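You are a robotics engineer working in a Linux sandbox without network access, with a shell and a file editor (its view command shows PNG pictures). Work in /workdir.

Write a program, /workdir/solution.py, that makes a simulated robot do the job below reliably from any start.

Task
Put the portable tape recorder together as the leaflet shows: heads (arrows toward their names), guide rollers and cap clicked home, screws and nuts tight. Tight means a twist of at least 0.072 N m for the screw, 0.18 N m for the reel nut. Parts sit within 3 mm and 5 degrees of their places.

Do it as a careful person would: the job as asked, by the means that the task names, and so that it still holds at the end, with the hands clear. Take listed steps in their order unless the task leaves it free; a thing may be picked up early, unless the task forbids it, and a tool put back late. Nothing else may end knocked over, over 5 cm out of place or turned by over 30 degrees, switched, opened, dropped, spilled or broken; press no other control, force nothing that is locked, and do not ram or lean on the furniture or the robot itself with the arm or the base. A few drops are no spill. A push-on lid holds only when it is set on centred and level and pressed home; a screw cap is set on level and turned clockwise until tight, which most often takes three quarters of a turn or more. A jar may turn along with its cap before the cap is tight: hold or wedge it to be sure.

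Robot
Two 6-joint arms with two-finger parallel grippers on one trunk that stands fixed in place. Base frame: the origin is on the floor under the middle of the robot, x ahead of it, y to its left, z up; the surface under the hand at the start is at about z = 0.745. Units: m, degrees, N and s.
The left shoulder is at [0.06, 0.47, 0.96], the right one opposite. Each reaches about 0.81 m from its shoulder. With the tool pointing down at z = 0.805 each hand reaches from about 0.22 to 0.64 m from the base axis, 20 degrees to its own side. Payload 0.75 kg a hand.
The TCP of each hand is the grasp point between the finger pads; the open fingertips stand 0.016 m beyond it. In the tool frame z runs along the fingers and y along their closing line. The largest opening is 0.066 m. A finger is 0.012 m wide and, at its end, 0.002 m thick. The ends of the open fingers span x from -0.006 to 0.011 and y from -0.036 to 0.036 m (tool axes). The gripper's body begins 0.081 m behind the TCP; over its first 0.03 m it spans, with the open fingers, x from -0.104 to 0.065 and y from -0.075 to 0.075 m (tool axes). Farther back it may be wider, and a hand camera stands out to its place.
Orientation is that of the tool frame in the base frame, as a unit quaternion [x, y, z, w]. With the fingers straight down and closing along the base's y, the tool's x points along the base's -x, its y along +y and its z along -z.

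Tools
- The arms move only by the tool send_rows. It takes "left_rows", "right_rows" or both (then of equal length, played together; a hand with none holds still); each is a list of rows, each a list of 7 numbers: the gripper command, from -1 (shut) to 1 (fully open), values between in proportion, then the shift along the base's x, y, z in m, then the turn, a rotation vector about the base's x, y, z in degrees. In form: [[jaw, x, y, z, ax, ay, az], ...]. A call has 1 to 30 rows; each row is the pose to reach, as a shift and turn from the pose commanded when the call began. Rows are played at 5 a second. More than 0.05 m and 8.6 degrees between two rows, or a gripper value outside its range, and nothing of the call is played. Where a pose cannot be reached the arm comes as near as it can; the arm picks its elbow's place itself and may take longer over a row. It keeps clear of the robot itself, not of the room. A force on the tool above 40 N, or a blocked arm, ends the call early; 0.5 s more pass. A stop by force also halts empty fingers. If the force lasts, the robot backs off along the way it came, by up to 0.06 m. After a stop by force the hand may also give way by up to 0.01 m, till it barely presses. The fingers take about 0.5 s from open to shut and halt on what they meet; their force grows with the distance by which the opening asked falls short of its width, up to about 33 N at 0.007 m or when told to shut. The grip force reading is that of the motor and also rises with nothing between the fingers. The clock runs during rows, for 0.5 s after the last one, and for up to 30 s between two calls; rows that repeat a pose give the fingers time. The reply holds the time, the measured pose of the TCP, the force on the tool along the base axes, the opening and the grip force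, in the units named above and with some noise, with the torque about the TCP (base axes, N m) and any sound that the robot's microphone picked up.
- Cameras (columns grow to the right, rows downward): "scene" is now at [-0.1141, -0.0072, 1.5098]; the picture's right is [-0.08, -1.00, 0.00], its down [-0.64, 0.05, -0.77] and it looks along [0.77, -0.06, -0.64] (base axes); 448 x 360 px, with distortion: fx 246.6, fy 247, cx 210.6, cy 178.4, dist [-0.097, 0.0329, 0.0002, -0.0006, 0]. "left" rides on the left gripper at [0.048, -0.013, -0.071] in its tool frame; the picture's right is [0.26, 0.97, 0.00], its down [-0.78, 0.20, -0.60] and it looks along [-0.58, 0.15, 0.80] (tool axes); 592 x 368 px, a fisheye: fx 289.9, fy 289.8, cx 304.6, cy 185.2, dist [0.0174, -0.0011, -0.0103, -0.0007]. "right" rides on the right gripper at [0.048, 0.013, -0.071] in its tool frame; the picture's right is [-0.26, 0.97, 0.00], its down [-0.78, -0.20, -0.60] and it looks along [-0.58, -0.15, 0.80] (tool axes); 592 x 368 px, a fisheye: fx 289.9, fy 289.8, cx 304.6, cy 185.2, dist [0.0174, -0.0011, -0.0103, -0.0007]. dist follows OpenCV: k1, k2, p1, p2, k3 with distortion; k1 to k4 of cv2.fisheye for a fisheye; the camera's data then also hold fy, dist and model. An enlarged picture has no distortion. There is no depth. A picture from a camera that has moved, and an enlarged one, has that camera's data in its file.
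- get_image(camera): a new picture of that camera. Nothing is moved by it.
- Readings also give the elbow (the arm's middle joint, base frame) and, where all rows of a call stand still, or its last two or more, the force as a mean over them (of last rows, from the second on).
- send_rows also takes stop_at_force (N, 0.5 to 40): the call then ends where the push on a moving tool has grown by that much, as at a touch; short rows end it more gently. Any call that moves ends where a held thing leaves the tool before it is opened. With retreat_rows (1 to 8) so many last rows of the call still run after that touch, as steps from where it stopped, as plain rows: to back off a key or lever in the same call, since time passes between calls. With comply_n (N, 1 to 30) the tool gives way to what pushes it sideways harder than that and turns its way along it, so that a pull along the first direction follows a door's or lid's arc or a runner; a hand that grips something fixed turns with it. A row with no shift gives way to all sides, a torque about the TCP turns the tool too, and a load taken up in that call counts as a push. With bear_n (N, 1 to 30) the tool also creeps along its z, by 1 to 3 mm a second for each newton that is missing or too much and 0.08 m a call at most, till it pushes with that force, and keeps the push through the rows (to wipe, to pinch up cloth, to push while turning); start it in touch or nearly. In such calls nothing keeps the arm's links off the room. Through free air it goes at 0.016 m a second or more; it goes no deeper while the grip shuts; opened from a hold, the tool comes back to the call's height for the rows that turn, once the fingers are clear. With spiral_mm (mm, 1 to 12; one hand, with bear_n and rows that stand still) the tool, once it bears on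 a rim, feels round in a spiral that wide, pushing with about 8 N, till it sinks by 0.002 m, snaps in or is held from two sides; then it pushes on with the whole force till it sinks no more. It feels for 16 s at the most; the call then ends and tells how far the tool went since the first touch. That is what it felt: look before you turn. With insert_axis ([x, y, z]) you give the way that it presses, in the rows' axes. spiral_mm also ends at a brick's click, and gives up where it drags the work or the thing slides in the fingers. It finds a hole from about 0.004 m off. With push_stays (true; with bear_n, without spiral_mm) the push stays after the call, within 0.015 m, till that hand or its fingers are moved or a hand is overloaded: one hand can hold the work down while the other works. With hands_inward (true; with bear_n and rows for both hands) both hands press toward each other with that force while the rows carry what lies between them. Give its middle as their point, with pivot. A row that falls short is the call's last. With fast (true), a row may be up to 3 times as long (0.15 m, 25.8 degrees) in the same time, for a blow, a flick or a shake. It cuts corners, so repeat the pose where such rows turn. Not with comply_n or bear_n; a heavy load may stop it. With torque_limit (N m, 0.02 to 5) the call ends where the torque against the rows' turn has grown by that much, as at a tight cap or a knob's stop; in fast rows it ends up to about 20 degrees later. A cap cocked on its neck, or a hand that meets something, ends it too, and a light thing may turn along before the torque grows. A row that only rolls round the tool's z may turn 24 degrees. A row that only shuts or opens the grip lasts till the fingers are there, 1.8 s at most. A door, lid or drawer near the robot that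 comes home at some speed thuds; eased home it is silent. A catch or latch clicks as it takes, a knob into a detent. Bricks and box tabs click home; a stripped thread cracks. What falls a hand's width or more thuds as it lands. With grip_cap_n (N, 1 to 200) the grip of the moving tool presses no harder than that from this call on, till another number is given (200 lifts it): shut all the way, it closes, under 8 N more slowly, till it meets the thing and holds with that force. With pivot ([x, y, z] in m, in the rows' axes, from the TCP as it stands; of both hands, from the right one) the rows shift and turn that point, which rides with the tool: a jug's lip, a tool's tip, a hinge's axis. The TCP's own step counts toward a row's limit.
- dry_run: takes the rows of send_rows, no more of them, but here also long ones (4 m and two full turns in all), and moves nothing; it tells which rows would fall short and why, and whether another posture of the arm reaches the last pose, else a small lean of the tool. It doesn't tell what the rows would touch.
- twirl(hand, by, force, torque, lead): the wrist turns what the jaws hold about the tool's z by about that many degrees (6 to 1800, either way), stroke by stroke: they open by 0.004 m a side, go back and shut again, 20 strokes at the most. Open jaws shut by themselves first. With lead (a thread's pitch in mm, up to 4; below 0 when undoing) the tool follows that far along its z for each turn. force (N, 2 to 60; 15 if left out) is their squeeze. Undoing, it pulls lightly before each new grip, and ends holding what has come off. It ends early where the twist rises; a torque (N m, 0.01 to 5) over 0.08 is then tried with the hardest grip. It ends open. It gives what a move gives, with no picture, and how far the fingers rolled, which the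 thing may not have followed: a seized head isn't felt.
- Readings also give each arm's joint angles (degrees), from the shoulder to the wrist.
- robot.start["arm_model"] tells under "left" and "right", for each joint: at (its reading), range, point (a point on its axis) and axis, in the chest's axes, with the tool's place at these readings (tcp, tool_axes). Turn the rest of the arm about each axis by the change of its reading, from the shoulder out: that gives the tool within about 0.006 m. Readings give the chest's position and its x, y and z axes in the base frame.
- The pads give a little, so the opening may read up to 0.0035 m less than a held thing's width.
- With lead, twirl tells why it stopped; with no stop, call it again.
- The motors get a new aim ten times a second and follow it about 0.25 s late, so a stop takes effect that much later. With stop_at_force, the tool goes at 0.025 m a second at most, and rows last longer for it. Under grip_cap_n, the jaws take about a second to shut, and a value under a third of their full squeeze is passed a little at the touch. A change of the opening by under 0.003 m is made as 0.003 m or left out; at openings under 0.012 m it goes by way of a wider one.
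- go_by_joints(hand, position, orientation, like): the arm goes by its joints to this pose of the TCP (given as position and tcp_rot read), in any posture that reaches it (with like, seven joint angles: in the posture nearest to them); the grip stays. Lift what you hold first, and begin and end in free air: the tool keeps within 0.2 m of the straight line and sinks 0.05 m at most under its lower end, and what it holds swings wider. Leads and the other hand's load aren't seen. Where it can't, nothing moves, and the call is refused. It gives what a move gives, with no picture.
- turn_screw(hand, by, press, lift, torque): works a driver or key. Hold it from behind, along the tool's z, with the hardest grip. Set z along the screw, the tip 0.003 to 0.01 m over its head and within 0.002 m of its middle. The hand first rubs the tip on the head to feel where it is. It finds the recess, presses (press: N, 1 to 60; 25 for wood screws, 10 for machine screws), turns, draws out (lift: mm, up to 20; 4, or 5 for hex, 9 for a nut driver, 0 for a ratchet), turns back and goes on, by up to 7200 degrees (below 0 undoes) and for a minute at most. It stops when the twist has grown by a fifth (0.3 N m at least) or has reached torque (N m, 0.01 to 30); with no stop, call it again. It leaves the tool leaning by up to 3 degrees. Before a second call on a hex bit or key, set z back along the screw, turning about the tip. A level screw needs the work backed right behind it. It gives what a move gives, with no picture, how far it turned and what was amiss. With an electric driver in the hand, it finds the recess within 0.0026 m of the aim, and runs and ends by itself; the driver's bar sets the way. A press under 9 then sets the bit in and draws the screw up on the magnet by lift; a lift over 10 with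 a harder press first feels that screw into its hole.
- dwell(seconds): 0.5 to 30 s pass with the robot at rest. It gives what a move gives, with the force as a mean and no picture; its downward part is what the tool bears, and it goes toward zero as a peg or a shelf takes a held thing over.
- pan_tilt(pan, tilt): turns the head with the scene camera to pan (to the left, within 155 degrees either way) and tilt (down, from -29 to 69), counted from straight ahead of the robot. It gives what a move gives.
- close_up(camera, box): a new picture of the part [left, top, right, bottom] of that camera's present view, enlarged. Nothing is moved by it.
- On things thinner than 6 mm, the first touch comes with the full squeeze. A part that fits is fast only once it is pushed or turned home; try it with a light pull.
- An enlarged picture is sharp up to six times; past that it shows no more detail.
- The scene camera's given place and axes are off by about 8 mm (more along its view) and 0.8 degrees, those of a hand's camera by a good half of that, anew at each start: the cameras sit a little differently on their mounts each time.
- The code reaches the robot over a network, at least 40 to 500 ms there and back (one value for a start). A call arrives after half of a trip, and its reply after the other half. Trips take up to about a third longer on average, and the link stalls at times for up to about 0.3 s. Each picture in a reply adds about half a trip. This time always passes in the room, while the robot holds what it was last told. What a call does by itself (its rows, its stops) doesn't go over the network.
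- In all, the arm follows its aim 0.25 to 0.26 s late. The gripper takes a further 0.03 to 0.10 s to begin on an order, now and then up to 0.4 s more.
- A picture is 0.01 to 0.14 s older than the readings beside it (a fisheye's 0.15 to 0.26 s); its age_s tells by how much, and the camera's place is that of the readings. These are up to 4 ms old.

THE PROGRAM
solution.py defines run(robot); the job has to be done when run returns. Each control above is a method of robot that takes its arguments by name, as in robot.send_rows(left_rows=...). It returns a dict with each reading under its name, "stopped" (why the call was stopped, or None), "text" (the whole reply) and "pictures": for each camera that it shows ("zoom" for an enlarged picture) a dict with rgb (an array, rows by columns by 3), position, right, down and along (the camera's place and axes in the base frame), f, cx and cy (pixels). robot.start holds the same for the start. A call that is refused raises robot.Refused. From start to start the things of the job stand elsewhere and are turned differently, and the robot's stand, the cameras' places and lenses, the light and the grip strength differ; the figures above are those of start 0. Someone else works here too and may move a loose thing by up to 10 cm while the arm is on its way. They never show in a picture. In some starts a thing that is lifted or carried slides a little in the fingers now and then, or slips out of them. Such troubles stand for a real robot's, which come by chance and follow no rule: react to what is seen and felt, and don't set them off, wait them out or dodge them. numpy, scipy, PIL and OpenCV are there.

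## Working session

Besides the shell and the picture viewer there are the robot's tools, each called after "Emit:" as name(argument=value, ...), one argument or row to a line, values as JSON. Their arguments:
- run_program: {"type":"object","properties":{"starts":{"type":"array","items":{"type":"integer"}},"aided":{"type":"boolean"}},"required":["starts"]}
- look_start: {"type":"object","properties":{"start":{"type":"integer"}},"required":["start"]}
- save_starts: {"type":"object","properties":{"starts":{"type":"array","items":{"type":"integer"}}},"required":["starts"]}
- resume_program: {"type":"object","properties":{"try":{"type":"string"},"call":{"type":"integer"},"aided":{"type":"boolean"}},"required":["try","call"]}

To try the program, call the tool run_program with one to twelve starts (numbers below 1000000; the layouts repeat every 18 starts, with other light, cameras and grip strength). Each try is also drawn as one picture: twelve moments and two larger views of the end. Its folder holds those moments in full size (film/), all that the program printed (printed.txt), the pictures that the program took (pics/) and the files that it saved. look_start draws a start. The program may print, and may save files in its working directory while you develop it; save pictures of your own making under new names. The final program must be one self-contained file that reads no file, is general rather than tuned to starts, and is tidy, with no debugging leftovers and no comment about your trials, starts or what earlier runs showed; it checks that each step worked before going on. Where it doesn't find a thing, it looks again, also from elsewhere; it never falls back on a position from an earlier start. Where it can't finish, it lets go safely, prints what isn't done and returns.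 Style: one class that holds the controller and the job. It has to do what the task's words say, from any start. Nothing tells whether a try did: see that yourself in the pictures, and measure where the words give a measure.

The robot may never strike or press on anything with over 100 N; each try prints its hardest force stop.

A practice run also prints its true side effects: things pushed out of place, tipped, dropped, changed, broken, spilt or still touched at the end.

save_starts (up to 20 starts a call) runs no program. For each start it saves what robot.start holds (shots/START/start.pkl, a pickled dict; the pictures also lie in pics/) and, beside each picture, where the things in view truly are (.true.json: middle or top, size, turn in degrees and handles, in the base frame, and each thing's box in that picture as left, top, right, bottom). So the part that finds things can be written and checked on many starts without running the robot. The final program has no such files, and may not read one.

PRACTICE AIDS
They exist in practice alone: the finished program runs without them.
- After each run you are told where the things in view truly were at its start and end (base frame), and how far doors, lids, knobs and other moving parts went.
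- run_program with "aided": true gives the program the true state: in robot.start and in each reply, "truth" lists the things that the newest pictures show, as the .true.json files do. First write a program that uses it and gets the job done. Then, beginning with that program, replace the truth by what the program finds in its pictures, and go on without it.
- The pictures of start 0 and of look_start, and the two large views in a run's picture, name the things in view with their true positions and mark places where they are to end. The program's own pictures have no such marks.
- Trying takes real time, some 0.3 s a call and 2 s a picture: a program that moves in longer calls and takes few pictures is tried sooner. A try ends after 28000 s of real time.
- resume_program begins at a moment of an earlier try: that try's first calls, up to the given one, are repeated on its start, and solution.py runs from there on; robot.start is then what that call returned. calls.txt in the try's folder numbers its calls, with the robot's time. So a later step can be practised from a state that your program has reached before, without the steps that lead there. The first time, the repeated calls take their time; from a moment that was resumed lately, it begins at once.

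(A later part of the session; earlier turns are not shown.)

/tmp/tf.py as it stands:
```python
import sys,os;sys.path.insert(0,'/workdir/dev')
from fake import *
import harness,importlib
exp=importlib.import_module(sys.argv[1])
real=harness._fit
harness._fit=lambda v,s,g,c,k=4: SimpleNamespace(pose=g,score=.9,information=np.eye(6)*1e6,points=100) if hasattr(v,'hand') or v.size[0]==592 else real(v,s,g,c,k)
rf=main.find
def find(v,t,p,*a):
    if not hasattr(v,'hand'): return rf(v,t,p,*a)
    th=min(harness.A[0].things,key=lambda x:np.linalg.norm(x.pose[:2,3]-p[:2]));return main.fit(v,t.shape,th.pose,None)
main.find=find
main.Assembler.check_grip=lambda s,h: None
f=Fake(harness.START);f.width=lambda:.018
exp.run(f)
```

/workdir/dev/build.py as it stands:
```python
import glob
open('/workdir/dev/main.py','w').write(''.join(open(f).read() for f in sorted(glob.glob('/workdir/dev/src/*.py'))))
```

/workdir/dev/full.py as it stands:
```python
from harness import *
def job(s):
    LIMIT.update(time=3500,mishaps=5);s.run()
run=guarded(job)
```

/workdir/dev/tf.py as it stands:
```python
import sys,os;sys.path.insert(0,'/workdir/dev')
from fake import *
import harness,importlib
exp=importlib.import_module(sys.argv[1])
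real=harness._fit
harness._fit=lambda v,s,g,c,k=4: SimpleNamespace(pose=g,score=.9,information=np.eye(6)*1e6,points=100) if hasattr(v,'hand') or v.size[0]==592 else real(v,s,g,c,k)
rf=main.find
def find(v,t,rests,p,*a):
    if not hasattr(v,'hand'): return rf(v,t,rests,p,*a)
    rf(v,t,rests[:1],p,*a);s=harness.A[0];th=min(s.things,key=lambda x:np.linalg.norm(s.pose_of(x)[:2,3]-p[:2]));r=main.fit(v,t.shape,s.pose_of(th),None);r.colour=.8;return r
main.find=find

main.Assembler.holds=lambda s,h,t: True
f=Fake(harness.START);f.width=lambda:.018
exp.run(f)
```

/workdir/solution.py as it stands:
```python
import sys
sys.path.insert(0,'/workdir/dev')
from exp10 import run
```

```bash
cd /workdir; cat dev/src/f_job.py
```

```text
    # ---- bringing a held part onto its seat

    def over(self, seat, goal, height):
        """The tool's pose that holds the part so high (mm) over its goal."""
        return self.recorder() @ shift(z=height) @ goal @ inv(self.held.pose)

    def aside(self, seat):
        """The shift from a seat's axis toward the hole of the loose part that has to be passed on the way there."""
        mouth = seat.pose @ shift(z=seat.clear)
        for thing in self.things:
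            if thing.seat and thing.name == seat.through:
                return shift(*0.7 * (self.recorder() @ (thing.pose @ inv(thing.seat.pose) @ mouth - mouth))[:2, 3] / MM)
        return np.eye(4)

    def height_above(self, hand, goal):
        """How far (mm) the held part is above its goal."""
        return (self.tool(hand) @ self.held.pose - self.recorder() @ goal)[2, 3] / MM

    def sight_both(self, hand, seat, loose):
        view = self.look(hand)
        self.sight_held(view, loose)
        self.sight_recorder(view)
        for thing in self.things:
            if thing.seat and thing.name == seat.through:
                self.measure(view, thing)

    def offer(self, hand, seat, goal):
        """Holds the part in line with its seat, just clear of the pin or hole."""
        self.travel(hand, self.over(seat, goal, seat.clear + 20))
        self.offered = SimpleNamespace(thing=self.held, seat=seat, pose=shift(z=seat.rest) @ goal, hand=hand)
        for loose, height, within in ((True, 7, 1), (False, 3, 0.5)):
            self.sight_both(hand, seat, loose)
            if np.linalg.norm(wrist_of(hand, self.over(seat, goal, seat.rest))) > SAFE_REACH + (1 if seat.through else 6) * MM:
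                raise Mishap(f"the {seat.name} has turned in the fingers, and its place is now out of reach")
            self.settle(hand, self.aside(seat) @ self.over(seat, goal, seat.clear + height), within, 6)

    def ease(self, hand, seat, goal):
        """Takes a screw through the cover, which it draws into line, and down its hole by small steps, since a push on
        a caught screw tips it out of the fingers; False if it does not get down."""
        for aside, depth in ((self.aside(seat), 0.3), (self.aside(seat), 1.8), (np.eye(4), 1.8), (np.eye(4), 4.5)):
            self.creep(hand, aside @ self.over(seat, goal, seat.clear - depth), 0.45, 4)
        stalls = 0
        while (height := self.height_above(hand, goal)) > seat.rest + 1.5 and stalls < 2:
            self.creep(hand, self.over(seat, goal, height - 2.2), 0.6, 2)
            stalls += self.height_above(hand, goal) > height - 0.8
        return height < seat.rest + 3.5

    def slide(self, hand, seat, goal):
        """Lowers the held part to where it rests; False if it does not get there. A part that is caught at the mouth is
        moved in circles; farther down it is pushed harder."""
        radii, pushes, mouth = [1.2, 2.2, 3], [6, 10, 15], seat.clear - 4
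        for depth in (0.5, 2.8):
            self.creep(hand, self.over(seat, goal, max(seat.clear - depth, seat.rest)), 0.6, 4)
        while (height := self.height_above(hand, goal)) > seat.rest + 1:
            self.check_grip(hand, self.held)
            self.follow(hand, line(self.over(seat, goal, height), self.over(seat, goal, max(height - 5, seat.rest - 3)), 2))
            now = self.height_above(hand, goal)
            if now > max(height - 1.5, seat.rest + 1):
                if now > mouth and radii:
                    circle = disc(radii.pop(0), corners=8)
                    spots = (*circle / 2, *circle, (0, 0))
                    self.follow(hand, [shift(*spot) @ self.over(seat, goal, now - 1) for spot in spots], pushes=3)
                elif now <= mouth and pushes:
                    self.follow(hand, [self.over(seat, goal, now - 1)] * 3, pushes=pushes.pop(0))
                else:
                    return now < seat.rest + 3.5
        return True

    def press(self, hand, most):
        """Pushes straight down ever harder, till a snap is heard."""
        aim = self.tool(hand)
        for push in np.linspace(10, most, 5):
            if self.snapped or self.follow(hand, [aim] * 3, pushes=push - np.array([4, 2, 0])):
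                break
            aim[2, 3] = self.tool(hand)[2, 3]
        self.follow(hand, [self.tool(hand)] * 2)
        return self.snapped

    def press_in(self, hand, seat, goal):
        """Presses the held part into its catch, setting it straight before each push; False if it stands on the rim."""
        for most in (26, 30, 34):
            self.sight_both(hand, seat, most > 26)
            if most > 26 and self.height_above(hand, goal) > seat.clear - 2:
                return False
            self.settle(hand, self.over(seat, goal, min(self.height_above(hand, goal), seat.rest)), 0.7, 4)
            self.held.latched = self.press(hand, most)
            if self.held.latched:
                break
        if self.held.latched and self.held.kind.period == 360:
            self.sight_both(hand, seat, True)
            self.follow(hand, [self.over(seat, goal, self.height_above(hand, goal))] * 4, pushes=(4, 4, 8, 12))
        return True

    def swing(self, hand, seat, by, drop=0, push=0):
        """Turns the gripped part about its seat's axis."""
        start, centre = self.tool(hand), (self.recorder() @ seat.pose)[:3, 3]
        shares = np.linspace(0, 1, int(abs(by) / 8) + 3)[1:]
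        self.follow(hand, [shift(z=-drop * share) @ swung(start, centre, by * share) for share in shares], pushes=push)

    def insert(self, seat):
        """Fetches a part and slides it onto its seat; there it is clicked in, or started on its thread."""
        hand, goal = self.fetch(seat)
        thing, lower, self.snapped = self.held, self.ease if seat.through else self.slide, False
        clicks = seat.task == "click" and (thing.kind.period < 360 or abs(yaw_of(goal)) < 15)
        for spot in ((0, 0), (0, 0), *disc(0.8, corners=4 if seat.through else 1)):
            self.offer(hand, seat, goal)
            if lower(hand, seat, shift(*spot) @ goal) and (not clicks or self.press_in(hand, seat, goal)):
                break
            self.lift(hand, seat.clear + 5 - self.height_above(hand, goal))
        else:
            raise Mishap(f"the {seat.name} does not go onto its place")
        if seat.task == "screw":
            self.swing(hand, seat, -50, 1, 4)
        self.follow(hand, [self.tool(hand)])
        self.release(hand)
        thing.pose, thing.seat = inv(self.recorder()) @ thing.pose, seat
        self.inspect(hand, thing)
        self.leg, self.offered, self.barred = None, None, []

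    # ---- working on a part that is on its seat

    def height_of(self, thing):
        return (thing.pose - thing.seat.pose)[2, 3] / MM

    def upright(self, thing):
        """The pose in the world that a fitted part has when it stands straight on its seat."""
        yaw = yaw_of(thing.pose) * (thing.kind.period > 90)
        return self.recorder() @ thing.seat.pose @ shift(z=self.height_of(thing)) @ turn("z", yaw)

    def measure(self, view, thing):
        """Measures how a part sits on its seat; False if it does not show there."""
        part, guess, loose = thing.kind, self.upright(thing), 1.5 if thing.name == "head cover" else 0.5
        self.restated(view, thing)
        found = fit(view, part.shape, guess, spread((loose, loose, 2), (loose ** -1, loose ** -1, 5)), 4)
        if thing.seat.task == "click" and part.period == 360 and not thing.latched:
            self.paint(view, view.hand)
            found = find(view, part, [np.eye(4)], guess[:3, 3], 0.002, ((1, 1, 2), (5, 5, 6)), 2)
        pose = inv(self.recorder()) @ found.pose
        shows = (found.score > (0.25 if thing.latched else 0.42)
                 and np.linalg.norm((pose - thing.seat.pose)[:2, 3]) < 4 * MM and tilt_of(pose) < 14)
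        if shows:
            thing.pose = pose
        return shows

    def inspect(self, hand, thing):
        """Looks at a part on its seat. One that is not there is struck off."""
        view = self.look(hand)
        self.sight_recorder(view)
        if not self.measure(view, thing):
            self.offered = SimpleNamespace(thing=thing, seat=thing.seat, pose=thing.pose, hand=hand)
            self.things = [other for other in self.things if other is not thing]
            raise Mishap(f"the {thing.name} does not show on its place")

    def plan_stroke(self, thing, pose, penalty):
        stroke = best_stroke(thing.kind, pose, self.reliefs(thing), penalty, thing.kind.period < 90)
        if not np.isfinite(stroke.cost):
            raise Mishap(f"the {thing.name} cannot be gripped on its place")
        return stroke

    def clasp(self, thing, stroke):
        """Grips a fitted part."""
        hand = stroke.hand
        self.travel(hand, shift(z=22) @ self.upright(thing) @ stroke.grasp, min(thing.kind.width + 9, 66))
        self.inspect(hand, thing)
        self.settle(hand, shift(z=8) @ self.upright(thing) @ stroke.grasp, 0.8)
        self.settle(hand, self.upright(thing) @ stroke.grasp, 0.7, 4)
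        self.grip(hand, 0)
        self.check_grip(hand, thing)

    def unclasp(self, hand, thing):
        self.grip(hand, min(thing.kind.width + 9, 66))
        self.lift(hand, 22)
        self.inspect(hand, thing)

    def set_home(self, thing):
        """Sees that a loosely fitting part is all the way down."""
        if self.height_of(thing) > 2.5:
            stroke = self.plan_stroke(thing, self.upright(thing), abs(TURNS))
            self.clasp(thing, stroke)
            self.follow(stroke.hand, line(self.tool(stroke.hand), shift(z=-self.height_of(thing)) @ self.tool(stroke.hand), 1), pushes=6)
            thing.pose[2, 3] = thing.seat.pose[2, 3] + MM
            self.unclasp(stroke.hand, thing)
        if self.height_of(thing) > 2.8:
            raise Mishap(f"the {thing.name} does not go all the way down")

    def aim_head(self, thing):
        """Turns a head's arrow toward its name, or as far that way as the hand can; once there, presses it home."""
        left = abs(wrapped(yaw_of(thing.pose) + TURNS))
        stroke = self.plan_stroke(thing, self.upright(thing), left / 40 + 2 * (left > 7) + abs(TURNS) / 500)
        self.clasp(thing, stroke)
        left, self.snapped = wrapped(yaw_of(thing.pose) + stroke.by), False
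        by = stroke.by - left * (abs(left) < 12)
        self.swing(stroke.hand, thing.seat, by + np.sign(by), 0, 2)
        thing.pose = thing.pose @ turn("z", by)
        if abs(left) < 12 and not thing.latched and self.press(stroke.hand, 32):
            thing.latched, thing.pose[2, 3] = True, thing.seat.pose[2, 3]
        self.unclasp(stroke.hand, thing)

    def push_home(self, thing):
        """Presses on a part from above with the fingertips."""
        gap = 14 if thing.name == "guide roller" else 1
        top = shift(z=corners_of(thing.kind.shape)[:, 2].max() / MM)
        grasps = tools_for((top @ turn("z", np.arange(0, 360, 10)))[:, None], LEANS, 0.01).reshape(-1, 4, 4)
        tools = shift(z=2) @ self.upright(thing) @ grasps
        costs = np.array([tool_costs(hand, tools, self.reliefs(), gap, push=CLICK) for hand in HANDS])
        if not np.isfinite(costs.min()):
            raise Mishap(f"the top of the {thing.name} is out of reach")
        hand, grasp, self.snapped = HANDS[costs.min(1).argmin()], grasps[costs.min(0).argmin()], False
        self.travel(hand, shift(z=20) @ self.upright(thing) @ grasp, 40)
        self.inspect(hand, thing)
        self.settle(hand, shift(z=4) @ self.upright(thing) @ grasp, 0.8, gap=gap)
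        self.creep(hand, shift(z=-2) @ self.upright(thing) @ grasp, 0.8)
        if self.press(hand, 22 if thing.latched else 37):
            thing.latched, thing.pose[2, 3] = True, thing.seat.pose[2, 3]
        self.lift(hand, 22)
        self.grip(hand, 40)
        self.inspect(hand, thing)

    def click(self, thing):
        """Sees that a part is clicked home, and that a head's arrow points at its name. A part that stays down after
        two of the hardest pushes is home, even if its snap was not heard."""
        head, twists, pushes = thing.kind.period == 360, 0, 0
        while twists + pushes < 6:
            askew = abs(wrapped(yaw_of(thing.pose))) * head
            thing.latched |= pushes > 1 and askew < 10 and self.height_of(thing) < 1.5
            aimed = askew < (2.5 if twists < 2 else 4)
            if thing.latched and aimed and (pushes or head * tilt_of(thing.pose) < 2):
                return
            if thing.latched and not aimed or head and not thing.latched and (askew > 10 or twists < pushes):
                self.aim_head(thing)
                twists += 1
            else:
                self.push_home(thing)
                pushes += 1
        raise Mishap(f"the {thing.name} does not click home")

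    def tighten(self, thing):
        """Turns a screw or nut clockwise, stroke by stroke, till it withstands ever more twist three times running, or till
        it has been turned on well past the length of its thread, with the fingers slipping on it."""
        seat, (lowest, twist) = thing.seat, THREADS[thing.name]
        penalty = np.where(TURNS < 0, 200 / abs(TURNS + 0.01), np.inf)
        stroke = self.plan_stroke(thing, shift(z=lowest + 0.7) @ self.recorder() @ seat.pose, penalty)
        hand, angles = stroke.hand, np.linspace(0, stroke.by, 2 * int(-stroke.by / 16) + 3)

        def tool(angle, up=0):
            return shift(z=up + max(lowest - self.height_of(thing), 0)) @ self.upright(thing) @ turn("z", angle) @ stroke.grasp

        self.clasp(thing, stroke)
        advance, left, streak, withstood = -stroke.by / 360 * seat.pitch, seat.rest + 2, 0, False
        for count in itertools.count(1):
            left = min(left, self.height_of(thing) + 2.5)
            thing.pose[2, 3] -= np.clip(self.height_of(thing), 0, advance) * MM
            path = [tool(angle) for angle in angles]
            stopped = self.follow(hand, path[1:], 0, pushes=2, torque_limit=twist + 0.025 * streak) or ""
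            reached = np.argmin([np.linalg.norm(apart(each, self.tool(hand))[3:]) for each in path])
            streak = (streak + 1) * ("torque" in stopped and self.height_of(thing) < 1.5)
            withstood |= streak > 0
            if self.holds(hand, thing):
                left -= advance
            elif stopped and self.height_of(thing) < 0.7 and reached > len(path) / 2:
                left -= advance / 2
            if left < 0 or streak > 2 or count * advance > seat.rest + 5:
                break
            self.glide(hand, [tool(angle, 5) for angle in angles[reached::-2]] + [tool(0, 3)] * 2, thing.kind.width + 12, fast=True)
            if count % 4 == 0:
                self.inspect(hand, thing)
            self.creep(hand, tool(0), 1, 3)
        self.unclasp(hand, thing)
        if self.height_of(thing) > 2 or not withstood and (left > 0 or thing.name == "reel nut"):
            raise Mishap(f"the {thing.name} is not tight yet")

    # ---- bringing the recorder within reach

    def berth(self):
        """A pose nearer to the robot and square to it, to which only loose parts are in the recorder's way; None if there is none."""
        here = self.recorder()
        fixed = [body for thing in self.things if thing.name in CLUTTER for body in placed(thing.kind.shape, thing.pose)]
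        relief, way = reliefs_of(self.floor, fixed)[1], -unit(here[:2, 3])
        for length in np.arange(np.clip(np.hypot(*here[:2, 3]) / MM - 520, 25, 130), 5, -5):
            berth = shift(*way * length) @ here @ turn("z", -wrapped(yaw_of(here), 90))
            outline = carry(berth, level(np.vstack([np.linspace((-150, y), (150, y), 60) for y in (-117, 105)]), 0))
            if np.percentile(heights_at(relief, outline), 90) < TABLE + 3 * MM:
                return berth
        return None

    def clear_way(self, berth):
        """Sets aside the parts that the recorder would run into, or come too near to."""
        case = np.vstack([level(oblong(-150, 150, -117, 105), z) for z in (-69, 4)])
        swept = lump(np.vstack([carry(self.recorder(), case), carry(berth, case)]))
        arrived = reliefs_of(self.floor * 0, placed(RECORDER.shape, shift(x=-20) @ berth))[2]
        for thing in [thing for thing in self.things if thing.name in KINDS and not thing.seat]:
            if heights_at(arrived, carry(thing.pose, footprint(thing.kind))).any():
                later = reliefs_of(self.floor, self.scenery(thing) + swept)
                spots = np.concatenate(parking_poses(thing.kind, later[0], self.bare) or [np.zeros((0, 4, 4))])
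                for _ in range(3 if len(spots) else 0):
                    leg = first_leg(thing.kind, thing.pose, spots, grasp_costs(thing.kind, spots, later), self.reliefs(thing))
                    if np.isfinite(leg.cost) and self.take(thing, leg):
                        self.put_down(leg.hand, leg.end)
                        break
        self.leg = None

    def tow(self, berth):
        """Draws the recorder along the table with both hands, by a pair of its pins."""
        pins = pin_grasps(self.recorder(), self.reliefs())
        if not np.isfinite(pins.cost):
            raise Mishap("the recorder's pins are out of reach")
        for hand, grasp in pins.grasps.items():
            self.travel(hand, shift(z=30) @ self.recorder() @ grasp, 24, hand == HANDS[0])
            self.sight_recorder(self.look(hand))
            self.settle(hand, self.recorder() @ grasp, 1, 5)
            self.grip(hand, 0)
            if self.gap(hand) < 2:
                raise Mishap("the pin is not between the fingers")
        ways = {hand: ((berth - self.recorder()) @ grasp)[:3, 3] for hand, grasp in pins.grasps.items()}
        self.play({hand: [frame(origin=share * (way + TOW_LAG * unit(way))) @ tool_at(hand, self.arms[hand].aim)
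                          for share in np.linspace(0, 1, 31)[1:]] for hand, way in ways.items()})
        for hand in HANDS:
            self.follow(hand, [self.tool(hand)])
        for hand in HANDS:
            self.grip(hand, 24)
            self.lift(hand, 35)

    def draw_nearer(self):
        """Brings the recorder's seats within easy reach, as far as there is room."""
        for _ in range(4):
            berth = None if within_reach(self.recorder(), self.floor) else self.berth()
            if berth is None:
                break
            self.clear_way(berth)
            self.tow(berth)
            self.survey()
        self.moored = True

    # ---- the job

    def next_seat(self):
        """The first seat in the leaflet's order that needs work. Screws and nuts are started in pairs, then tightened."""
        for step in LEAFLET:
            unfinished = [seat for seat in step if not (self.thing_on(seat) and self.thing_on(seat).done)]
            if unfinished:
                return min(unfinished, key=lambda seat: seat.task == "screw" and bool(self.thing_on(seat)))
        return None

    def advance(self, seat):
        thing = self.thing_on(seat)
        if thing:
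            {"set": self.set_home, "click": self.click, "screw": self.tighten}[seat.task](thing)
            thing.done = True
        elif self.moored:
            self.insert(seat)
        else:
            self.draw_nearer()

    def let_go(self):
        """Puts what is held back where it was taken, and opens and raises the hands."""
        if self.held and self.holds(self.leg.hand, self.held):
            self.offered = None
            with suppress(Mishap):
                self.lift(self.leg.hand, 40)
                self.put_down(self.leg.hand, self.leg.start)
        self.things, self.held = [thing for thing in self.things if thing is not self.held], None
        for hand in HANDS:
            if not self.arms[hand].parked:
                self.grip(hand, min(self.gap(hand) + 10, 66))
                self.follow(hand, line(self.tool(hand), shift(z=30) @ self.tool(hand), 7))

    def recover(self):
        """Frees the hands and takes stock. A part that was lost over its seat may have landed on it."""
        self.let_go()
        self.barred += [self.leg] * bool(self.leg)
        offered, self.offered, self.leg = self.offered, None, None
        if offered:
            thing = offered.thing
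            thing.seat, thing.pose = offered.seat, offered.pose
            self.things = [other for other in self.things if other is not thing] + [thing]
            with suppress(Mishap):
                self.hover(offered.hand, self.pose_of(thing)[:3, 3], backs=(70, 100))
                self.inspect(offered.hand, thing)
            self.offered = None
        self.survey()

    def run(self):
        """Works through the leaflet. After a mishap it takes stock and goes on from what it then finds."""
        self.reply = self.robot.pan_tilt(pan=0, tilt=48)
        mishaps, shaken = Counter(), True
        while (seat := self.next_seat()) and mishaps[id(seat)] < 8:
            try:
                if shaken:
                    self.recover()
                else:
                    self.advance(seat)
                shaken = False
            except (Mishap, self.robot.Refused, ValueError) as mishap:
                print(f"{seat.name}: {mishap}")
                mishaps[id(seat)] += 1
                shaken = True
        if self.next_seat():
            self.let_go()
            print("Not done:", ", ".join(seat.name for seat in SEATS if not (self.thing_on(seat) and self.thing_on(seat).done)))
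        for hand in HANDS:
            self.park(hand)


def run(robot):
    Assembler(robot).run()
```

```bash
cd /workdir && python3 dev/build.py; cd /tmp/fake/start3 && timeout 550 python3 /workdir/dev/tf.py full 2>&1 | tail -5; grep -E "CRASH|END|MISHAP" -A3 log.txt | head -40
```

```text
[42, 139, 132, 211][120, 139, 210, 211][199, 139, 289, 211][277, 139, 367, 211][42, 182, 132, 254][120, 182, 210, 254][199, 182, 289, 254][277, 182, 367, 254]reel nut: the reel nut is not tight yet
[42, 139, 132, 211][120, 139, 210, 211][199, 139, 289, 211][277, 139, 367, 211][42, 182, 132, 254][120, 182, 210, 254][199, 182, 289, 254][277, 182, 367, 254]reel nut: the reel nut is not tight yet
[42, 139, 132, 211][120, 139, 210, 211][199, 139, 289, 211][277, 139, 367, 211][42, 182, 132, 254][120, 182, 210, 254][199, 182, 289, 254][277, 182, 367, 254]reel nut: the reel nut is not tight yet
[42, 139, 132, 211][120, 139, 210, 211][199, 139, 289, 211][277, 139, 367, 211][42, 182, 132, 254][120, 182, 210, 254][199, 182, 289, 254][277, 182, 367, 254]reel nut: the reel nut is not tight yet
[42, 139, 132, 211][120, 139, 210, 211][199, 139, 289, 211][277, 139, 367, 211][42, 182, 132, 254][120, 182, 210, 254][199, 182, 289, 254][277, 182, 367, 254]reel nut: the reel nut is not tight yet
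  1341 MISHAP reel nut: the reel nut is not tight yet
  1341    in ['run', 'advance', 'tighten']
  1341   ## 1204 ['snap']
  1342   grip 45.5 -> 45.5 0.0
--
  1381 MISHAP reel nut: the reel nut is not tight yet
  1381    in ['run', 'advance', 'tighten']
  1381   ## 1252 ['snap']
  1382   grip 45.5 -> 45.5 0.0
--
  1422 MISHAP reel nut: the reel nut is not tight yet
  1422    in ['run', 'advance', 'tighten']
  1422   ## 1300 ['snap']
  1423   grip 45.5 -> 45.5 0.0
--
  1462 MISHAP reel nut: the reel nut is not tight yet
  1462    in ['run', 'advance', 'tighten']
  1462   ## 1348 ['snap']
  1463   grip 45.5 -> 45.5 0.0
--
  1503 MISHAP reel nut: the reel nut is not tight yet
  1503    in ['run', 'advance', 'tighten']
  1503 ENOUGH
  1503 END 15 done; mishaps 5 cpu 194.09 MB 307
```

```bash
cd /workdir; cat dev/src/e_robot.py
```

```text
# ---------------------------------------------------------------- the robot

LAG = np.radians([[-0.2, -1.6, -0.55, -0.12, -0.3, -0.12], [0.2, -0.5, -0.1, 0.12, -0.05, 0.12]])
LAG_RANGE = np.radians(1.3)
PLAY = np.radians([0.4, 1.0, 0.5, 0.3, 0.25, 0.25])
STIFFNESS = np.array([100, 255, 180, 60, 110, 15])
READ_SIGNS = {"left": (-1, 1, 1, -1, 1, -1), "right": (1, 1, 1, 1, 1, 1)}
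FINGERTIPS, TOW_LAG = shift(z=15), 11 * MM
LEAN_BACK = {"left": frame(origin=(0.2, 0.68, 1)) @ leaning(55, 0), "right": frame(origin=(0.2, -0.68, 1)) @ leaning(-55, 0)}
OFFSETS, MOUNT = {"left": slice(0, 6), "right": slice(12, 18)}, {"left": slice(6, 12), "right": slice(18, 24)}
FLEX, PLACE = slice(24, 30), slice(30, 36)
FLEX_SPREAD = spread(0.7, 0.3)
TILE = np.array([90, 72])


class Mishap(Exception):
    """A step did not work out; the job looks again and tries anew."""


def loose_thing(name, pose, height):
    """A thing's pose is in the world while it lies about, in the tool's frame while held, and in the recorder's on its seat."""
    return SimpleNamespace(name=name, kind=THINGS[name], pose=pose, level=height, seat=None, latched=False, done=False)


def doubt_about(part, pose, millimetres, degrees):
    """The covariance, in a part's frame, of steps about its middle along and around the base's axes."""
    return seen_from(inv(pose) @ frame(origin=carry(pose, part.middle)), spread(millimetres, degrees))


def line(start, end, millimetres, degrees=7.5):
    """Evenly spaced poses from one pose (left out) to another."""
    step = apart(start, end)
    count = int(max(np.linalg.norm(step[:3]) / MM / millimetres, np.degrees(np.linalg.norm(step[3:])) / degrees)) + 1
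    return [nudged(start, step * (i + 1) / count) for i in range(count)]


def jacobian(hand, joints):
    """The tool's shift and turn, in the base's axes, for a turn of each joint."""
    tool, moved = tool_at(hand, joints), tool_at(hand, joints + 1e-5 * np.eye(6))
    return np.c_[moved[:, :3, 3] - tool[:3, 3], rotvec(moved[:, :3, :3] @ tool[:3, :3].T)].T / 1e-5


class Assembler:
    """The controller and the job."""

    def __init__(self, robot):
        self.robot, self.reply = robot, robot.start
        self.arms = {hand: SimpleNamespace(aim=self.joints(hand), lag=LAG.copy(), rising=np.ones(6, bool), jaw=1.0, parked=False,
                                           mount=inv(self.read_pose(hand)) @ camera_pose(robot.start["pictures"][hand]))
                     for hand in HANDS}
        self.mats = dict.fromkeys(HANDS + ("scene",), np.array([4.8, -0.1, -0.15]))
        self.errors, self.doubt = np.zeros(36), np.zeros((36, 36))
        self.surveyed, self.head_error, self.looked_from = None, None, np.eye(4)
        self.floor, self.bare = np.full(MAP_SIZE, TABLE, np.float32), np.zeros(MAP_SIZE, bool)
        self.things, self.refuted, self.barred = [], [], []
        self.held, self.offered, self.leg = None, None, None
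        self.snapped, self.moored = False, False

    # ---- where the hands and the recorder are

    def read_pose(self, hand):
        return frame(Rotation.from_quat(self.reply[hand + "_tcp_rot"]).as_matrix(), self.reply[hand + "_position"])

    def joints(self, hand):
        """The motors' angles, made finer than their readings with the help of the tool's pose."""
        angles = np.radians(np.delete(self.reply[hand + "_joint angles"], 2)) * READ_SIGNS[hand]
        tool, pose = tool_at(hand, angles), self.read_pose(hand)
        miss = np.r_[pose[:3, 3] - tool[:3, 3], rotvec(pose[:3, :3] @ tool[:3, :3].T)]
        weights = np.array([5, 5, 5, 0.8, 0.8, 0.8])
        gain = jacobian(hand, angles) * weights[:, None]
        return angles + np.linalg.solve(gain.T @ gain + np.eye(6), gain.T @ (miss * weights))

    def gap(self, hand):
        return self.reply[hand + "_width"] / MM

    def tool(self, hand, errors=None, joints=None):
        """Where the tool truly is, as far as the pictures have told."""
        errors = self.errors if errors is None else errors
        joints = self.joints(hand) if joints is None else joints
        return nudged(tool_at(hand, joints + errors[OFFSETS[hand]]), errors[FLEX])

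    def mount(self, hand, errors=None):
        return nudged(self.arms[hand].mount, (self.errors if errors is None else errors)[MOUNT[hand]])

    def recorder(self, errors=None):
        return nudged(self.surveyed, (self.errors if errors is None else errors)[PLACE])

    def scenery(self, *without):
        """The shapes of the recorder and of the things that lie about or are fitted, in the world."""
        return placed(lumps(RECORDER.shape), self.recorder()) + [
            body for thing in self.things if not any(thing is other for other in without)
            for body in placed(lumps(thing.kind.shape), self.pose_of(thing))]

    def landmarks(self):
        """The round parts that are home, and the shape of the recorder with them in its own frame."""
        things = [thing for thing in self.things if thing.done and thing.kind.period < 360]
        return things, RECORDER.shape + [each for thing in things for each in placed(thing.kind.shape, thing.seat.pose)
                                         if each.facing is None]

    def ledges(self):
        """The level faces of the recorder on which a loose part may lie, by their heights."""
        ledges = {TABLE + DECK: placed(DECK_TOP, self.recorder())}
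        for thing in self.things:
            if thing.seat and thing.name == "head cover":
                ledges[TABLE + DECK + COVER] = placed(COVER_TOP, self.pose_of(thing))
        return ledges

    def thing_on(self, seat):
        return next((thing for thing in self.things if thing.seat is seat), None)

    def pose_of(self, thing):
        if thing.done:
            return self.recorder() @ thing.seat.pose @ turn("z", yaw_of(thing.pose))
        return self.recorder() @ thing.pose if thing.seat else thing.pose

    def reliefs(self, *without):
        return reliefs_of(self.floor, self.scenery(*without))

    # ---- moving

    def play(self, paths, **options):
        """Plays paths of poses as rows, for one hand or both; tells why the robot stopped early, if it did."""
        rows = {}
        for hand, poses in paths.items():
            poses, base = np.array(poses), tool_at(hand, self.arms[hand].aim)
            turns = np.degrees(rotvec(poses[:, :3, :3] @ base[:3, :3].T))
            jaws = np.full(len(poses), self.arms[hand].jaw)
            rows[hand + "_rows"] = np.c_[jaws, poses[:, :3, 3] - base[:3, 3], turns].round(7).tolist()
        self.reply = reply = self.robot.send_rows(**rows, **options)
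        self.snapped |= "snap" in reply["text"]
        for hand, poses in paths.items():
            arm = self.arms[hand]
            arm.aim, arm.parked = joints_for(hand, poses[-1]), False
            if reply["stopped"] or "out of reach" in reply["text"]:
                arm.aim = self.joints(hand) + arm.lag.mean(0)
                self.swing_to(hand, arm.aim)
        return reply["stopped"]

    def send(self, hand, aims, gap=None, **options):
        """Takes an arm through joint aims, after setting the fingers if asked."""
        arm = self.arms[hand]
        ends = tool_at(hand, np.array([arm.aim, *aims]))
        steps = [pose for start, end in zip(ends, ends[1:]) for pose in line(start, end, 48, 25 if options.get("fast") else 8.4)]
        if gap is not None:
            steps, arm.jaw = [ends[0]] + steps, float(np.clip(gap / 33 - 1, -1, 1))
        for first in range(0, len(steps), 30):
            if stopped := self.play({hand: steps[first:first + 30]}, **options):
                return stopped
        return None

    def swing_to(self, hand, aim):
        """Gives an arm a new aim by its joints, whatever it was told before, if the robot finds a way there."""
        pose = tool_at(hand, aim)
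        with suppress(self.robot.Refused):
            self.reply = self.robot.go_by_joints(
                hand=hand, position=pose[:3, 3].tolist(), orientation=Rotation.from_matrix(pose[:3, :3]).as_quat().tolist(),
                like=np.insert(np.degrees(aim) * READ_SIGNS[hand], 2, 0).tolist())
            self.arms[hand].aim = aim

    def follow(self, hand, tools, gap=None, pushes=0, **options):
        """Takes the tool through true poses, allowing for the joints' sag and friction, and pushing down (N) if asked."""
        arm, before, aims = self.arms[hand], self.joints(hand), []
        unflexed = np.array(tools) @ inv(nudged(np.eye(4), self.errors[FLEX]))
        wanted = joints_for(hand, unflexed, SAFE_REACH) - self.errors[OFFSETS[hand]]
        for joints, push in zip(wanted, np.broadcast_to(pushes, len(wanted))):
            moves = (abs(joints - before) > np.radians(0.12)) & (push < 6)
            arm.rising, before = np.where(moves, joints > before, arm.rising), np.where(moves, joints, before)
            aims.append(joints + np.where(arm.rising, arm.lag[1], arm.lag[0]) - jacobian(hand, joints)[2] * push / STIFFNESS)
        return self.send(hand, aims, gap, **options)

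    def glide(self, hand, tools, gap=None, fast=False):
        """Follows poses through free air."""
        stopped = self.follow(hand, tools, gap, fast=fast)
        if stopped:
            raise Mishap(stopped)
        self.learn_lag(hand)

    def touching(self, hand):
        return self.reply[hand + "_ft_force"][2] > 5.5

    def learn_lag(self, hand):
        """Notes how far the joints rest behind their aims. Only the shoulder's lag is learnt for each direction apart."""
        if not self.touching(hand):
            arm = self.arms[hand]
            change = arm.aim - self.joints(hand) - np.where(arm.rising, arm.lag[1], arm.lag[0])
            arm.lag += change
            arm.lag[int(not arm.rising[1]), 1] -= change[1]
            arm.lag = arm.lag.clip(LAG - LAG_RANGE, LAG + LAG_RANGE)

    def tip(self, tool):
        """The point that has to be placed exactly: the fingertips, or the leading end of the held part."""
        return (tool @ (self.held.pose @ shift(z=self.held.kind.lead) if self.held else FINGERTIPS))[:3, 3]

    def nudge(self, hand, goal):
        """A small, slow step toward a pose. The large joints turn back only for a good reason; the wrist makes up for them."""
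        arm, tool = self.arms[hand], self.tool(hand)
        gain, tip = jacobian(hand, self.joints(hand)), self.tip(tool)
        gain[:3] += np.cross(gain[3:].T, tip - tool[:3, 3]).T
        miss = np.r_[self.tip(goal) - tip, rotvec(goal[:3, :3] @ tool[:3, :3].T)]
        weights, large, options = np.array([1000, 1000, 800, 50, 50, 30]), np.arange(6) < 3, []
        for flips in np.ndindex(2, 2, 2, 1, 1, 1):
            rising = arm.rising ^ np.bool_(flips)
            found = lsq_linear(np.vstack([gain * weights[:, None], 40 * np.eye(6)]), np.r_[miss * weights, np.zeros(6)],
                               (np.where(large & rising, 0, -1), np.where(large & ~rising, 0, 1)), "bvls")
            options.append((found.cost + 0.3 * sum(flips), found.x))
        step = 0.9 * min(options, key=lambda option: option[0])[1]
        back = (abs(step) > np.radians(0.03)) & ((step > 0) != arm.rising)
        arm.rising = arm.rising ^ back
        step += 0.7 * back * np.sign(step) * PLAY
        stopped = self.send(hand, [arm.aim + step])
        if stopped:
            raise Mishap(stopped)

    def tip_miss(self, hand, goal):
        return (self.tip(self.tool(hand)) - self.tip(goal)) / MM

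    def creep(self, hand, goal, within, tries=6):
        """Nudges the tip to within so many millimetres of a pose, but no lower than what it meets."""
        for _ in range(tries):
            miss = self.tip_miss(hand, goal)
            blocked = max(miss[2], 0) * self.touching(hand)
            if np.hypot(*miss[:2]) < within and abs(miss[2] - blocked) < max(1.5 * within, 1.2):
                return True
            self.nudge(hand, shift(z=blocked) @ goal)
        return False

    def settle(self, hand, goal, within, pace=12, gap=None):
        """Brings the tool down to a pose, as exactly as asked if friction allows."""
        for _ in range(2):
            step = apart(self.tool(hand), goal)
            if np.linalg.norm(step[:3]) > 4.5 * MM or np.linalg.norm(step[3:]) > np.radians(1.5) or gap:
                above = shift(z=1.5) @ goal
                detour = [shift(z=5) @ above] if self.tool(hand)[2, 3] < above[2, 3] + MM else []
                self.glide(hand, line(self.tool(hand), (detour + [above])[0], pace) + [above] * len(detour), gap)
            there, gap = self.creep(hand, goal, within), None
            self.learn_lag(hand)
            if there:
                break
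        if np.linalg.norm(self.tip_miss(hand, goal)) > 12:
            raise Mishap("the hand is held up")

    def travel(self, hand, goal, gap=None, alone=True):
        """Up, across and down to a pose, clear of everything on the way."""
        if alone:
            self.park(HANDS[hand == "left"])
        here = self.tool(hand)
        first, last = joints_for(hand, here), joints_for(hand, goal)
        count = int(max(np.linalg.norm(goal[:3, 3] - here[:3, 3]) / 0.04, np.degrees(np.linalg.norm(last - first)) / 9)) + 2
        shares = np.linspace(0, 1, count + 1)
        shares = 0.5 * shares + 0.25 * (1 - np.cos(np.pi * shares))
        path = tool_at(hand, first + shares[:, None] * (last - first))
        path[:, :3, 3] = here[:3, 3] + shares[:, None] * (goal[:3, 3] - here[:3, 3])
        points = np.vstack(hand_points(50) + ((carry(self.held.pose, footprint(self.held.kind)),) if self.held else ()))
        fine = np.array([[nudged(a, share * apart(a, b)) for share in np.linspace(0, 1, 6)] for a, b in zip(path, path[1:])])
        rise = (22 - headroom(self.reliefs(self.held)[2], fine.reshape(-1, 4, 4), points)).reshape(count, -1) * MM
        needed = np.where(rise > 0, fine[..., 2, 3] + rise, 0).max(1)
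        rows_away = abs(np.arange(count + 1)[:, None] - np.arange(count) - 0.5)
        path[:, 2, 3] = np.maximum(path[:, 2, 3], (needed - 0.025 * np.maximum(rows_away - 2.5, 0)).max(1))
        self.glide(hand, line(here, path[0], 25) + list(path[1:]) + line(path[-1], goal, 20), gap)

    def park(self, hand):
        """Takes an arm out of the other's way and out of the head camera's view."""
        arm, goal = self.arms[hand], joints_for(hand, LEAN_BACK[hand])
        if not arm.parked:
            here = self.tool(hand)
            if here[2, 3] < 0.98:
                self.follow(hand, line(here, frame(origin=(0, 0, 1 - here[2, 3])) @ here, 40))
            self.swing_to(hand, goal)
            if abs(self.joints(hand) - goal).max() > 0.15:
                self.send(hand, np.linspace(arm.aim, goal, 21)[1:])
                self.swing_to(hand, goal)
            arm.lag, arm.parked = LAG.copy(), True

    def lift(self, hand, by):
        self.glide(hand, line(self.tool(hand), shift(z=by) @ self.tool(hand), 7))

    def grip(self, hand, gap):
        self.send(hand, [], gap)
< truncated lines 281-354 >
...(dict(rgb=np.minimum(view.rgb, np.uint8(np.percentile(view.rgb, 60) * 0.6)), f=view.f,
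                              cx=view.centre[0], cy=view.centre[1]), view.pose)
        return self.observe(dark, fingers_shape(self.gap(view.hand)), lambda errors: inv(self.mount(view.hand, errors)), 0.8)

    def hover(self, hand, point, side=0, lean=-30, backs=(110, 150, 190)):
        """Holds the open hand so that its camera looks at a point."""
        outward = np.degrees(np.arctan2(*(point - SHOULDER[hand])[1::-1]))
        options = np.array([frame(origin=point) @ leaning(outward + side + 180 * (lean < 0) + veer, np.sign(lean) * tilt)
                            @ turn("y", -20) @ shift(z=-back) @ turn("y", 20)
                            for veer in (0, -15, 15) for tilt in abs(lean) + np.array([0, 10, 20, 30]) for back in backs])
        costs = tool_costs(hand, options, self.reliefs(), 66) + 0.015 * np.arange(len(options))
        if not np.isfinite(costs.min()):
            raise Mishap("a place to look from is out of reach")
        self.travel(hand, options[costs.argmin()], 66)

    def calibrate(self, hand):
        """Learns the camera's mount from the fingers, and the joints' offsets from the recorder seen in several postures."""
        middle, sights = self.recorder()[:3, 3] + (-0.04, 0.05 if hand == "left" else -0.05, 0), 0
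        for side, lean in ((0, -30), (35, 25), (-35, -40)):
            self.hover(hand, middle, side, lean)
            view = self.look(hand, (120, 0, 488, 368))
            self.sight_fingers(view)
            sights += self.sight_recorder(view, 0.55)
        if sights < 2:
            raise Mishap(f"the {hand} camera does not make out the recorder")

    # ---- surveying the table

    def overview(self):
        """One sharp picture of the table from the head, with the arms out of its way."""
        for hand in HANDS:
            self.park(hand)
        picture = self.robot.get_image(camera="scene")["pictures"]["scene"]
        whole = make_view(picture, camera_pose(picture))
        spots = pixels(whole, level(oblong(190, 850, -560, 600), TABLE / MM)).clip(0, whole.size)
        columns, rows = (np.linspace(low, high - tile, int(np.ceil((high - low - 4) / (tile - 4)))).astype(int).tolist()
                         for low, high, tile in zip(spots.min(0), spots.max(0), TILE))
        picture = stitch([self.robot.close_up(camera="scene", box=[x, y, *(TILE + (x, y)).tolist()])["pictures"]["zoom"]
                          for y in rows for x in columns])
        view = make_view(picture, camera_pose(picture))
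        self.paint(view, "scene")
        view.table = table_mask(view)
        blank(view, ~view.table)
        return view

    def spot_recorder(self, view):
        """The recorder's pose as the head's camera has it."""
        shape = self.landmarks()[1]
        if self.head_error is not None:
            found = fit(view, shape, inv(self.head_error) @ self.recorder(), spread((6, 6, 0.3), (0.05, 0.05, 2)), 6)
            if found.score > 0.6:
                return found.pose
        found = find_recorder(view)
        if not found or found.score < 0.45:
            raise Mishap("the recorder is not to be seen")
        return found.pose

    def learn_robot(self, view, seen):
        """Starts the estimate of all errors afresh from a first sight of the recorder."""
        self.errors, self.doubt = np.zeros(36), np.zeros((36, 36))
        self.surveyed = frame(righted(seen)[:3, :3], ground(view, pixels(view, seen[:3, 3]), TABLE + DECK))
        self.doubt[PLACE, PLACE] = spread((14, 14, 1), (0.1, 0.1, 1.5))
        for hand in HANDS:
            self.doubt[OFFSETS[hand], OFFSETS[hand]] = np.diag(np.radians([0.5, 0.5, 0.5, 1.5, 1.5, 3.5]) ** 2)
            self.doubt[MOUNT[hand], MOUNT[hand]] = spread((3.5, 3.5, 6), 0.6)
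        for hand in HANDS:
            self.calibrate(hand)

    def survey(self):
        """Finds the recorder and all loose things anew. The first time, it has the arms calibrated on the recorder."""
        self.things = [thing for thing in self.things if thing.seat]
        view = self.overview()
        seen, first = self.spot_recorder(view), self.head_error is None
        if first:
            self.learn_robot(view, seen)
        else:
            moved = apart(self.recorder(), self.head_error @ seen) * (1, 1, 0, 0, 0, 1)
            if np.linalg.norm(moved[:2]) > 6 * MM or abs(moved[5]) > np.radians(2):
                self.surveyed = nudged(self.recorder(), moved) @ inv(self.recorder()) @ self.surveyed
                self.doubt[PLACE, PLACE] += spread((4, 4, 0), (0, 0, 1))
        self.head_error = self.recorder() @ inv(seen)
        view.pose = self.head_error @ view.pose
        self.list_things(view, first)

    def things_on(self, view, camera, names, height):
        """Finds things on the table or on a ledge: their names, their fits and that height."""
        margin = 3 if camera == "scene" else 7
        self.paint(view, camera, height, names)
        blank(view, ~self.ledge_mask(view, height, margin) if height > TABLE else silhouette(view, view.screens + self.scenery(), margin))
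        return [(name, each, height) for name, each in find_things(view, names, height, self.refuted)]

    def list_things(self, view, first):
        """Lists the parts that are still to be fitted. Those that do not show clearly on the table may lie on the deck,
        but from this far a screw there cannot be told from a pin's shadow."""
        wanted = [seat.name for seat in SEATS if not self.thing_on(seat)]
        blank(view, silhouette(view, self.scenery(), 3))
        found = [(name, each, TABLE) for name, each in find_things(view, wanted + list(CLUTTER), TABLE, self.refuted)]
        self.floor, self.bare = floor_of(view, view.table)
        unsure = Counter(wanted) - Counter(name for name, each, _ in found if each.merit > 1.15) - Counter(screw=2)
        if unsure and not first:
            found += self.things_on(view, "scene", list(unsure.elements()), TABLE + DECK)
        wanted += CLUTTER
        for name, each, height in sorted(found, key=lambda option: -option[1].merit):
            if name in wanted:
                wanted.remove(name)
                self.things.append(loose_thing(name, each.pose, height))

    def search(self, seat):
        """Looks for a seat's part with the hands' cameras, where the head's may not see it: on the recorder, then around it."""
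        x, y, _ = self.recorder()[:3, 3]
        above = carry(self.recorder(), level([seat.pose[:2, 3] / MM, (-70, -10), (70, -10)], 0))
        beside = [(x + ahead, y + side * aside, TABLE) for side in (1, -1) for ahead, aside in ((0, 0.24), (0.16, 0.12))]
        for spot in np.array([*above, *beside[:2], *((0.29, aside, TABLE) for aside in (0.35, 0.17, 0, -0.17, -0.35)), *beside[2:]]):
            hand, on_recorder = HANDS[int(spot[1] < 0)], spot[2] > TABLE
            with suppress(Mishap):
                self.hover(hand, spot, backs=(120, 160) if on_recorder else (180, 220))
                view = self.look(hand, (130, 0, 480, 350))
                if on_recorder:
                    self.sight_recorder(view, 0.55)
                for height in [TABLE, *self.ledges()] if on_recorder else [TABLE]:
                    for name, found, _ in self.things_on(self.restated(view), hand, [seat.name] * (1 + 2 * (height > TABLE)), height):
                        if found.merit > 1.1 if height == TABLE else found.merit > 1 and found.score > 0.45:
                            self.things.append(loose_thing(name, found.pose, height))
                            return
        raise Mishap(f"the {seat.name} is nowhere to be seen")

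    # ---- taking and placing

    def sight_resting(self, view, thing):
        """Finds a loose thing in a hand's view, near where it was last seen; False if it does not show there."""
        part, before, others = thing.kind, thing.pose, self.scenery(thing)
        self.paint(view, view.hand, thing.level, [thing.name])
        blank(view, silhouette(view, view.screens) | silhouette(view, others) & ~silhouette(view, placed(part.shape, before), 25))
        view.screens += others
        if part.radius > 0.05:
            found = fit(view, part.shape, before, doubt_about(part, before, (5, 5, 1.5), (0.5, 0.5, 4)), 6)
            found.colour = match(view, part, [found.pose], 0)[0][0]
        else:
            rests = part.rests + part.perches
            where = np.r_[carry(before, part.middle)[:2], thing.level], 0.02, ((2, 2, 1.5), (0.5, 0.5, 6)), 0, before
            found = find(view, part, rests, *where)
            if found.score < 0.55:
                found = max([found] + [find(view, part, [rest], *where) for rest in rests],
                            key=lambda each: each.colour + 0.8 * each.score)
        in_place = np.linalg.norm(carry(found.pose, part.middle) - carry(before, part.middle)) < 8 * MM
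        shows = found.colour + found.score > (0.85 if in_place else 1)
        if thing.level > TABLE:
            buried = heights_at(self.reliefs(thing)[0], carry(found.pose, footprint(part))) > thing.level + 5 * MM
            shows = shows and found.score > 0.42 and buried.mean() < 0.25
        if shows:
            thing.pose = nearest_copy(part, found.pose, before)
        return shows

    def visit(self, thing, spot, backs=(80, 110, 150)):
        """A hand's view from above a spot on the table, in which a loose thing is found anew."""
        hand = HANDS[int(spot[1] < 0)]
        self.hover(hand, spot, backs=backs)
        view = self.look(hand, (110, 0, 500, 368))
        if not self.sight_resting(view, thing):
            self.refuted.append((thing.name, thing.pose[:3, 3]))
            raise Mishap(f"the {thing.name} is not where it was")
        return view

    def sight_cover(self, thing):
        """Looks at the cover from beside it, to tell its open side from its closed one."""
        evidence = 0
        for spot in sorted(carry(thing.pose, [(0, side * 0.09, 0) for side in (-1, 1)]), key=lambda spot: spot[0]):
            if abs(evidence) < 0.1:
                evidence += closed_side(self.visit(thing, spot, (130, 170)), thing.pose)
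        thing.pose = thing.pose @ turn("z", 180 * (evidence < 0))

    def take(self, thing, leg):
        """Grips a resting thing as planned, after two looks from ever nearer; False if it lies otherwise than thought."""
        hand, part = leg.hand, thing.kind
        thing.pose, leg.name, self.leg = leg.start, thing.name, leg

        def grasp(back=0, up=0):
            return shift(z=up + leg.rise) @ tools_for(thing.pose @ leg.hold, leg.lean, part.room, part.bite) @ shift(z=-back)

        self.travel(hand, grasp(40, 20), min(part.width + 30, 66))
        if not self.sight_resting(self.look(hand), thing):
            self.visit(thing, carry(thing.pose, part.middle))
            return False
        if np.degrees(np.linalg.norm(apart(leg.start, thing.pose)[3:])) > 25:
            return False
        self.settle(hand, grasp(10, 12), 1.5, gap=min(part.width + 9, 66))
        view = self.look(hand, (185, 40, 425, 280))
        view.screens += self.scenery(thing)
        found = fit(view, part.shape, thing.pose, doubt_about(part, thing.pose, (1, 1, 0.8), (0.5, 0.5, 1.5)), 0)
        if found.score > 0.35:
            thing.pose = nearest_copy(part, found.pose, thing.pose)
        self.settle(hand, grasp(4, 8), 0.6)
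        self.settle(hand, grasp(), 0.6, 4)
        self.grip(hand, 0)
        leg.start, thing.pose, self.held = thing.pose, inv(self.tool(hand)) @ thing.pose, thing
        thing.pose[1, 3] -= (thing.pose @ leg.hold)[1, 3]
        self.check_grip(hand, thing)
        self.lift(hand, 15)
        return True

    def holds(self, hand, thing):
        return abs(self.gap(hand) - thing.kind.width + 1.5) < 3.5 + 0.04 * thing.kind.width

    def check_grip(self, hand, thing):
        if not self.holds(hand, thing):
            raise Mishap(f"the {thing.name} is not between the fingers")

    def sight_held(self, view, loose):
        """Measures how the held thing sits between the fingers."""
        thing, tool = self.held, self.tool(view.hand)
        self.check_grip(view.hand, thing)
        self.restated(view, thing)
        for doubt in (spread((1.5, 0.4, 1.5), (2, 4, 2)) if loose else spread((0.6, 0.3, 0.6), (1, 1.5, 1)),
                      spread((3, 0.4, 3), (2, 12, 2))):
            found = fit(view, thing.kind.shape, tool @ thing.pose, seen_from(inv(thing.pose) @ shift(z=12), doubt), 4)
            if found.score > (0.3 if doubt[0, 0] < (2 * MM) ** 2 else 0.45):
                thing.pose = inv(tool) @ found.pose
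            if found.score > 0.55:
                break

    def release(self, hand):
        """Opens a little, then draws the hand straight up."""
        thing, tool = self.held, self.tool(hand)
        self.grip(hand, min(thing.kind.width + 9, 66))
        thing.pose, self.held = tool @ thing.pose, None
        self.lift(hand, 25)

    def put_down(self, hand, pose):
        thing = self.held
        self.travel(hand, shift(z=20) @ pose @ inv(thing.pose))
        self.sight_held(self.look(hand), True)
        goal = pose @ inv(thing.pose)
        self.settle(hand, shift(z=6) @ goal, 2)
        self.follow(hand, line(self.tool(hand), shift(z=-1.5) @ goal, 3))
        self.release(hand)
        thing.pose, thing.level = pose, TABLE + DECK * (pose[2, 3] > TABLE + DECK / 2)

    def fetch(self, seat):
        """Takes a part for a seat in a grasp that suits it, handing it over or turning it on the table if need be."""
        if not any(thing.name == seat.name and not thing.seat for thing in self.things):
            self.search(seat)
        if seat.name == "head cover":
            self.sight_cover(next(thing for thing in self.things if thing.name == seat.name))
        barred = [leg for leg in self.barred if leg.name == seat.name]
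        for attempt in range(8):
            options = []
            for thing in self.things:
                if thing.name == seat.name and not thing.seat:
                    reliefs = self.reliefs(thing)
                    goals, costs = seat_costs(seat, self.recorder(), reliefs)
                    options.append((first_leg(thing.kind, thing.pose, self.recorder() @ goals, costs, reliefs, self.bare, barred), thing))
            leg, thing = min(options, key=lambda option: option[0].cost)
            if not np.isfinite(leg.cost):
                if attempt > 1:
                    raise Mishap(f"there is no way to bring the {seat.name} to its place")
                self.visit(thing, carry(thing.pose, thing.kind.middle))
            elif not self.take(thing, leg):
                barred.append(leg)
            elif leg.last:
                return leg.hand, inv(self.recorder()) @ leg.end
            else:
                self.put_down(leg.hand, leg.end)
        raise Mishap(f"the {seat.name} could not be brought into a fit grasp")
```

```bash
cd /workdir && sed -i 's/time=3500/time=3300/' dev/full.py && printf "import sys\nsys.path.insert(0,'/workdir/dev')\nfrom full import run\n" > solution.py && cat dev/full.py && rm -rf dev/src_031 && cp -r dev/src dev/src_031 && df -h /workdir | tail -1 && free -g | head -2 && ps aux --sort=-%cpu | head -4
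```

```text
from harness import *
def job(s):
    LIMIT.update(time=3300,mishaps=5);s.run()
run=guarded(job)
/dev/vda        252G  5.8G   76G   8% /
               total        used        free      shared  buff/cache   available
Mem:               3           0           3           0           0           3
USER       PID %CPU %MEM    VSZ   RSS TTY      STAT START   TIME COMMAND
root     18329  0.2  0.0      0     0 ?        I    00:07   0:02 [kdamond.0]
root         1  0.1  0.3  64052 13452 ?        S<Ll Dec28   2:05 /process_api --firecracker-init --addr 0.0.0.0:2024 --max-ws-buffer-size 32768 --block-local-connections --log-vsock-port 5002 --control-vsock-port 5001 --listen-vsock-port 2024 --tcp-readiness-only --auth-required
```

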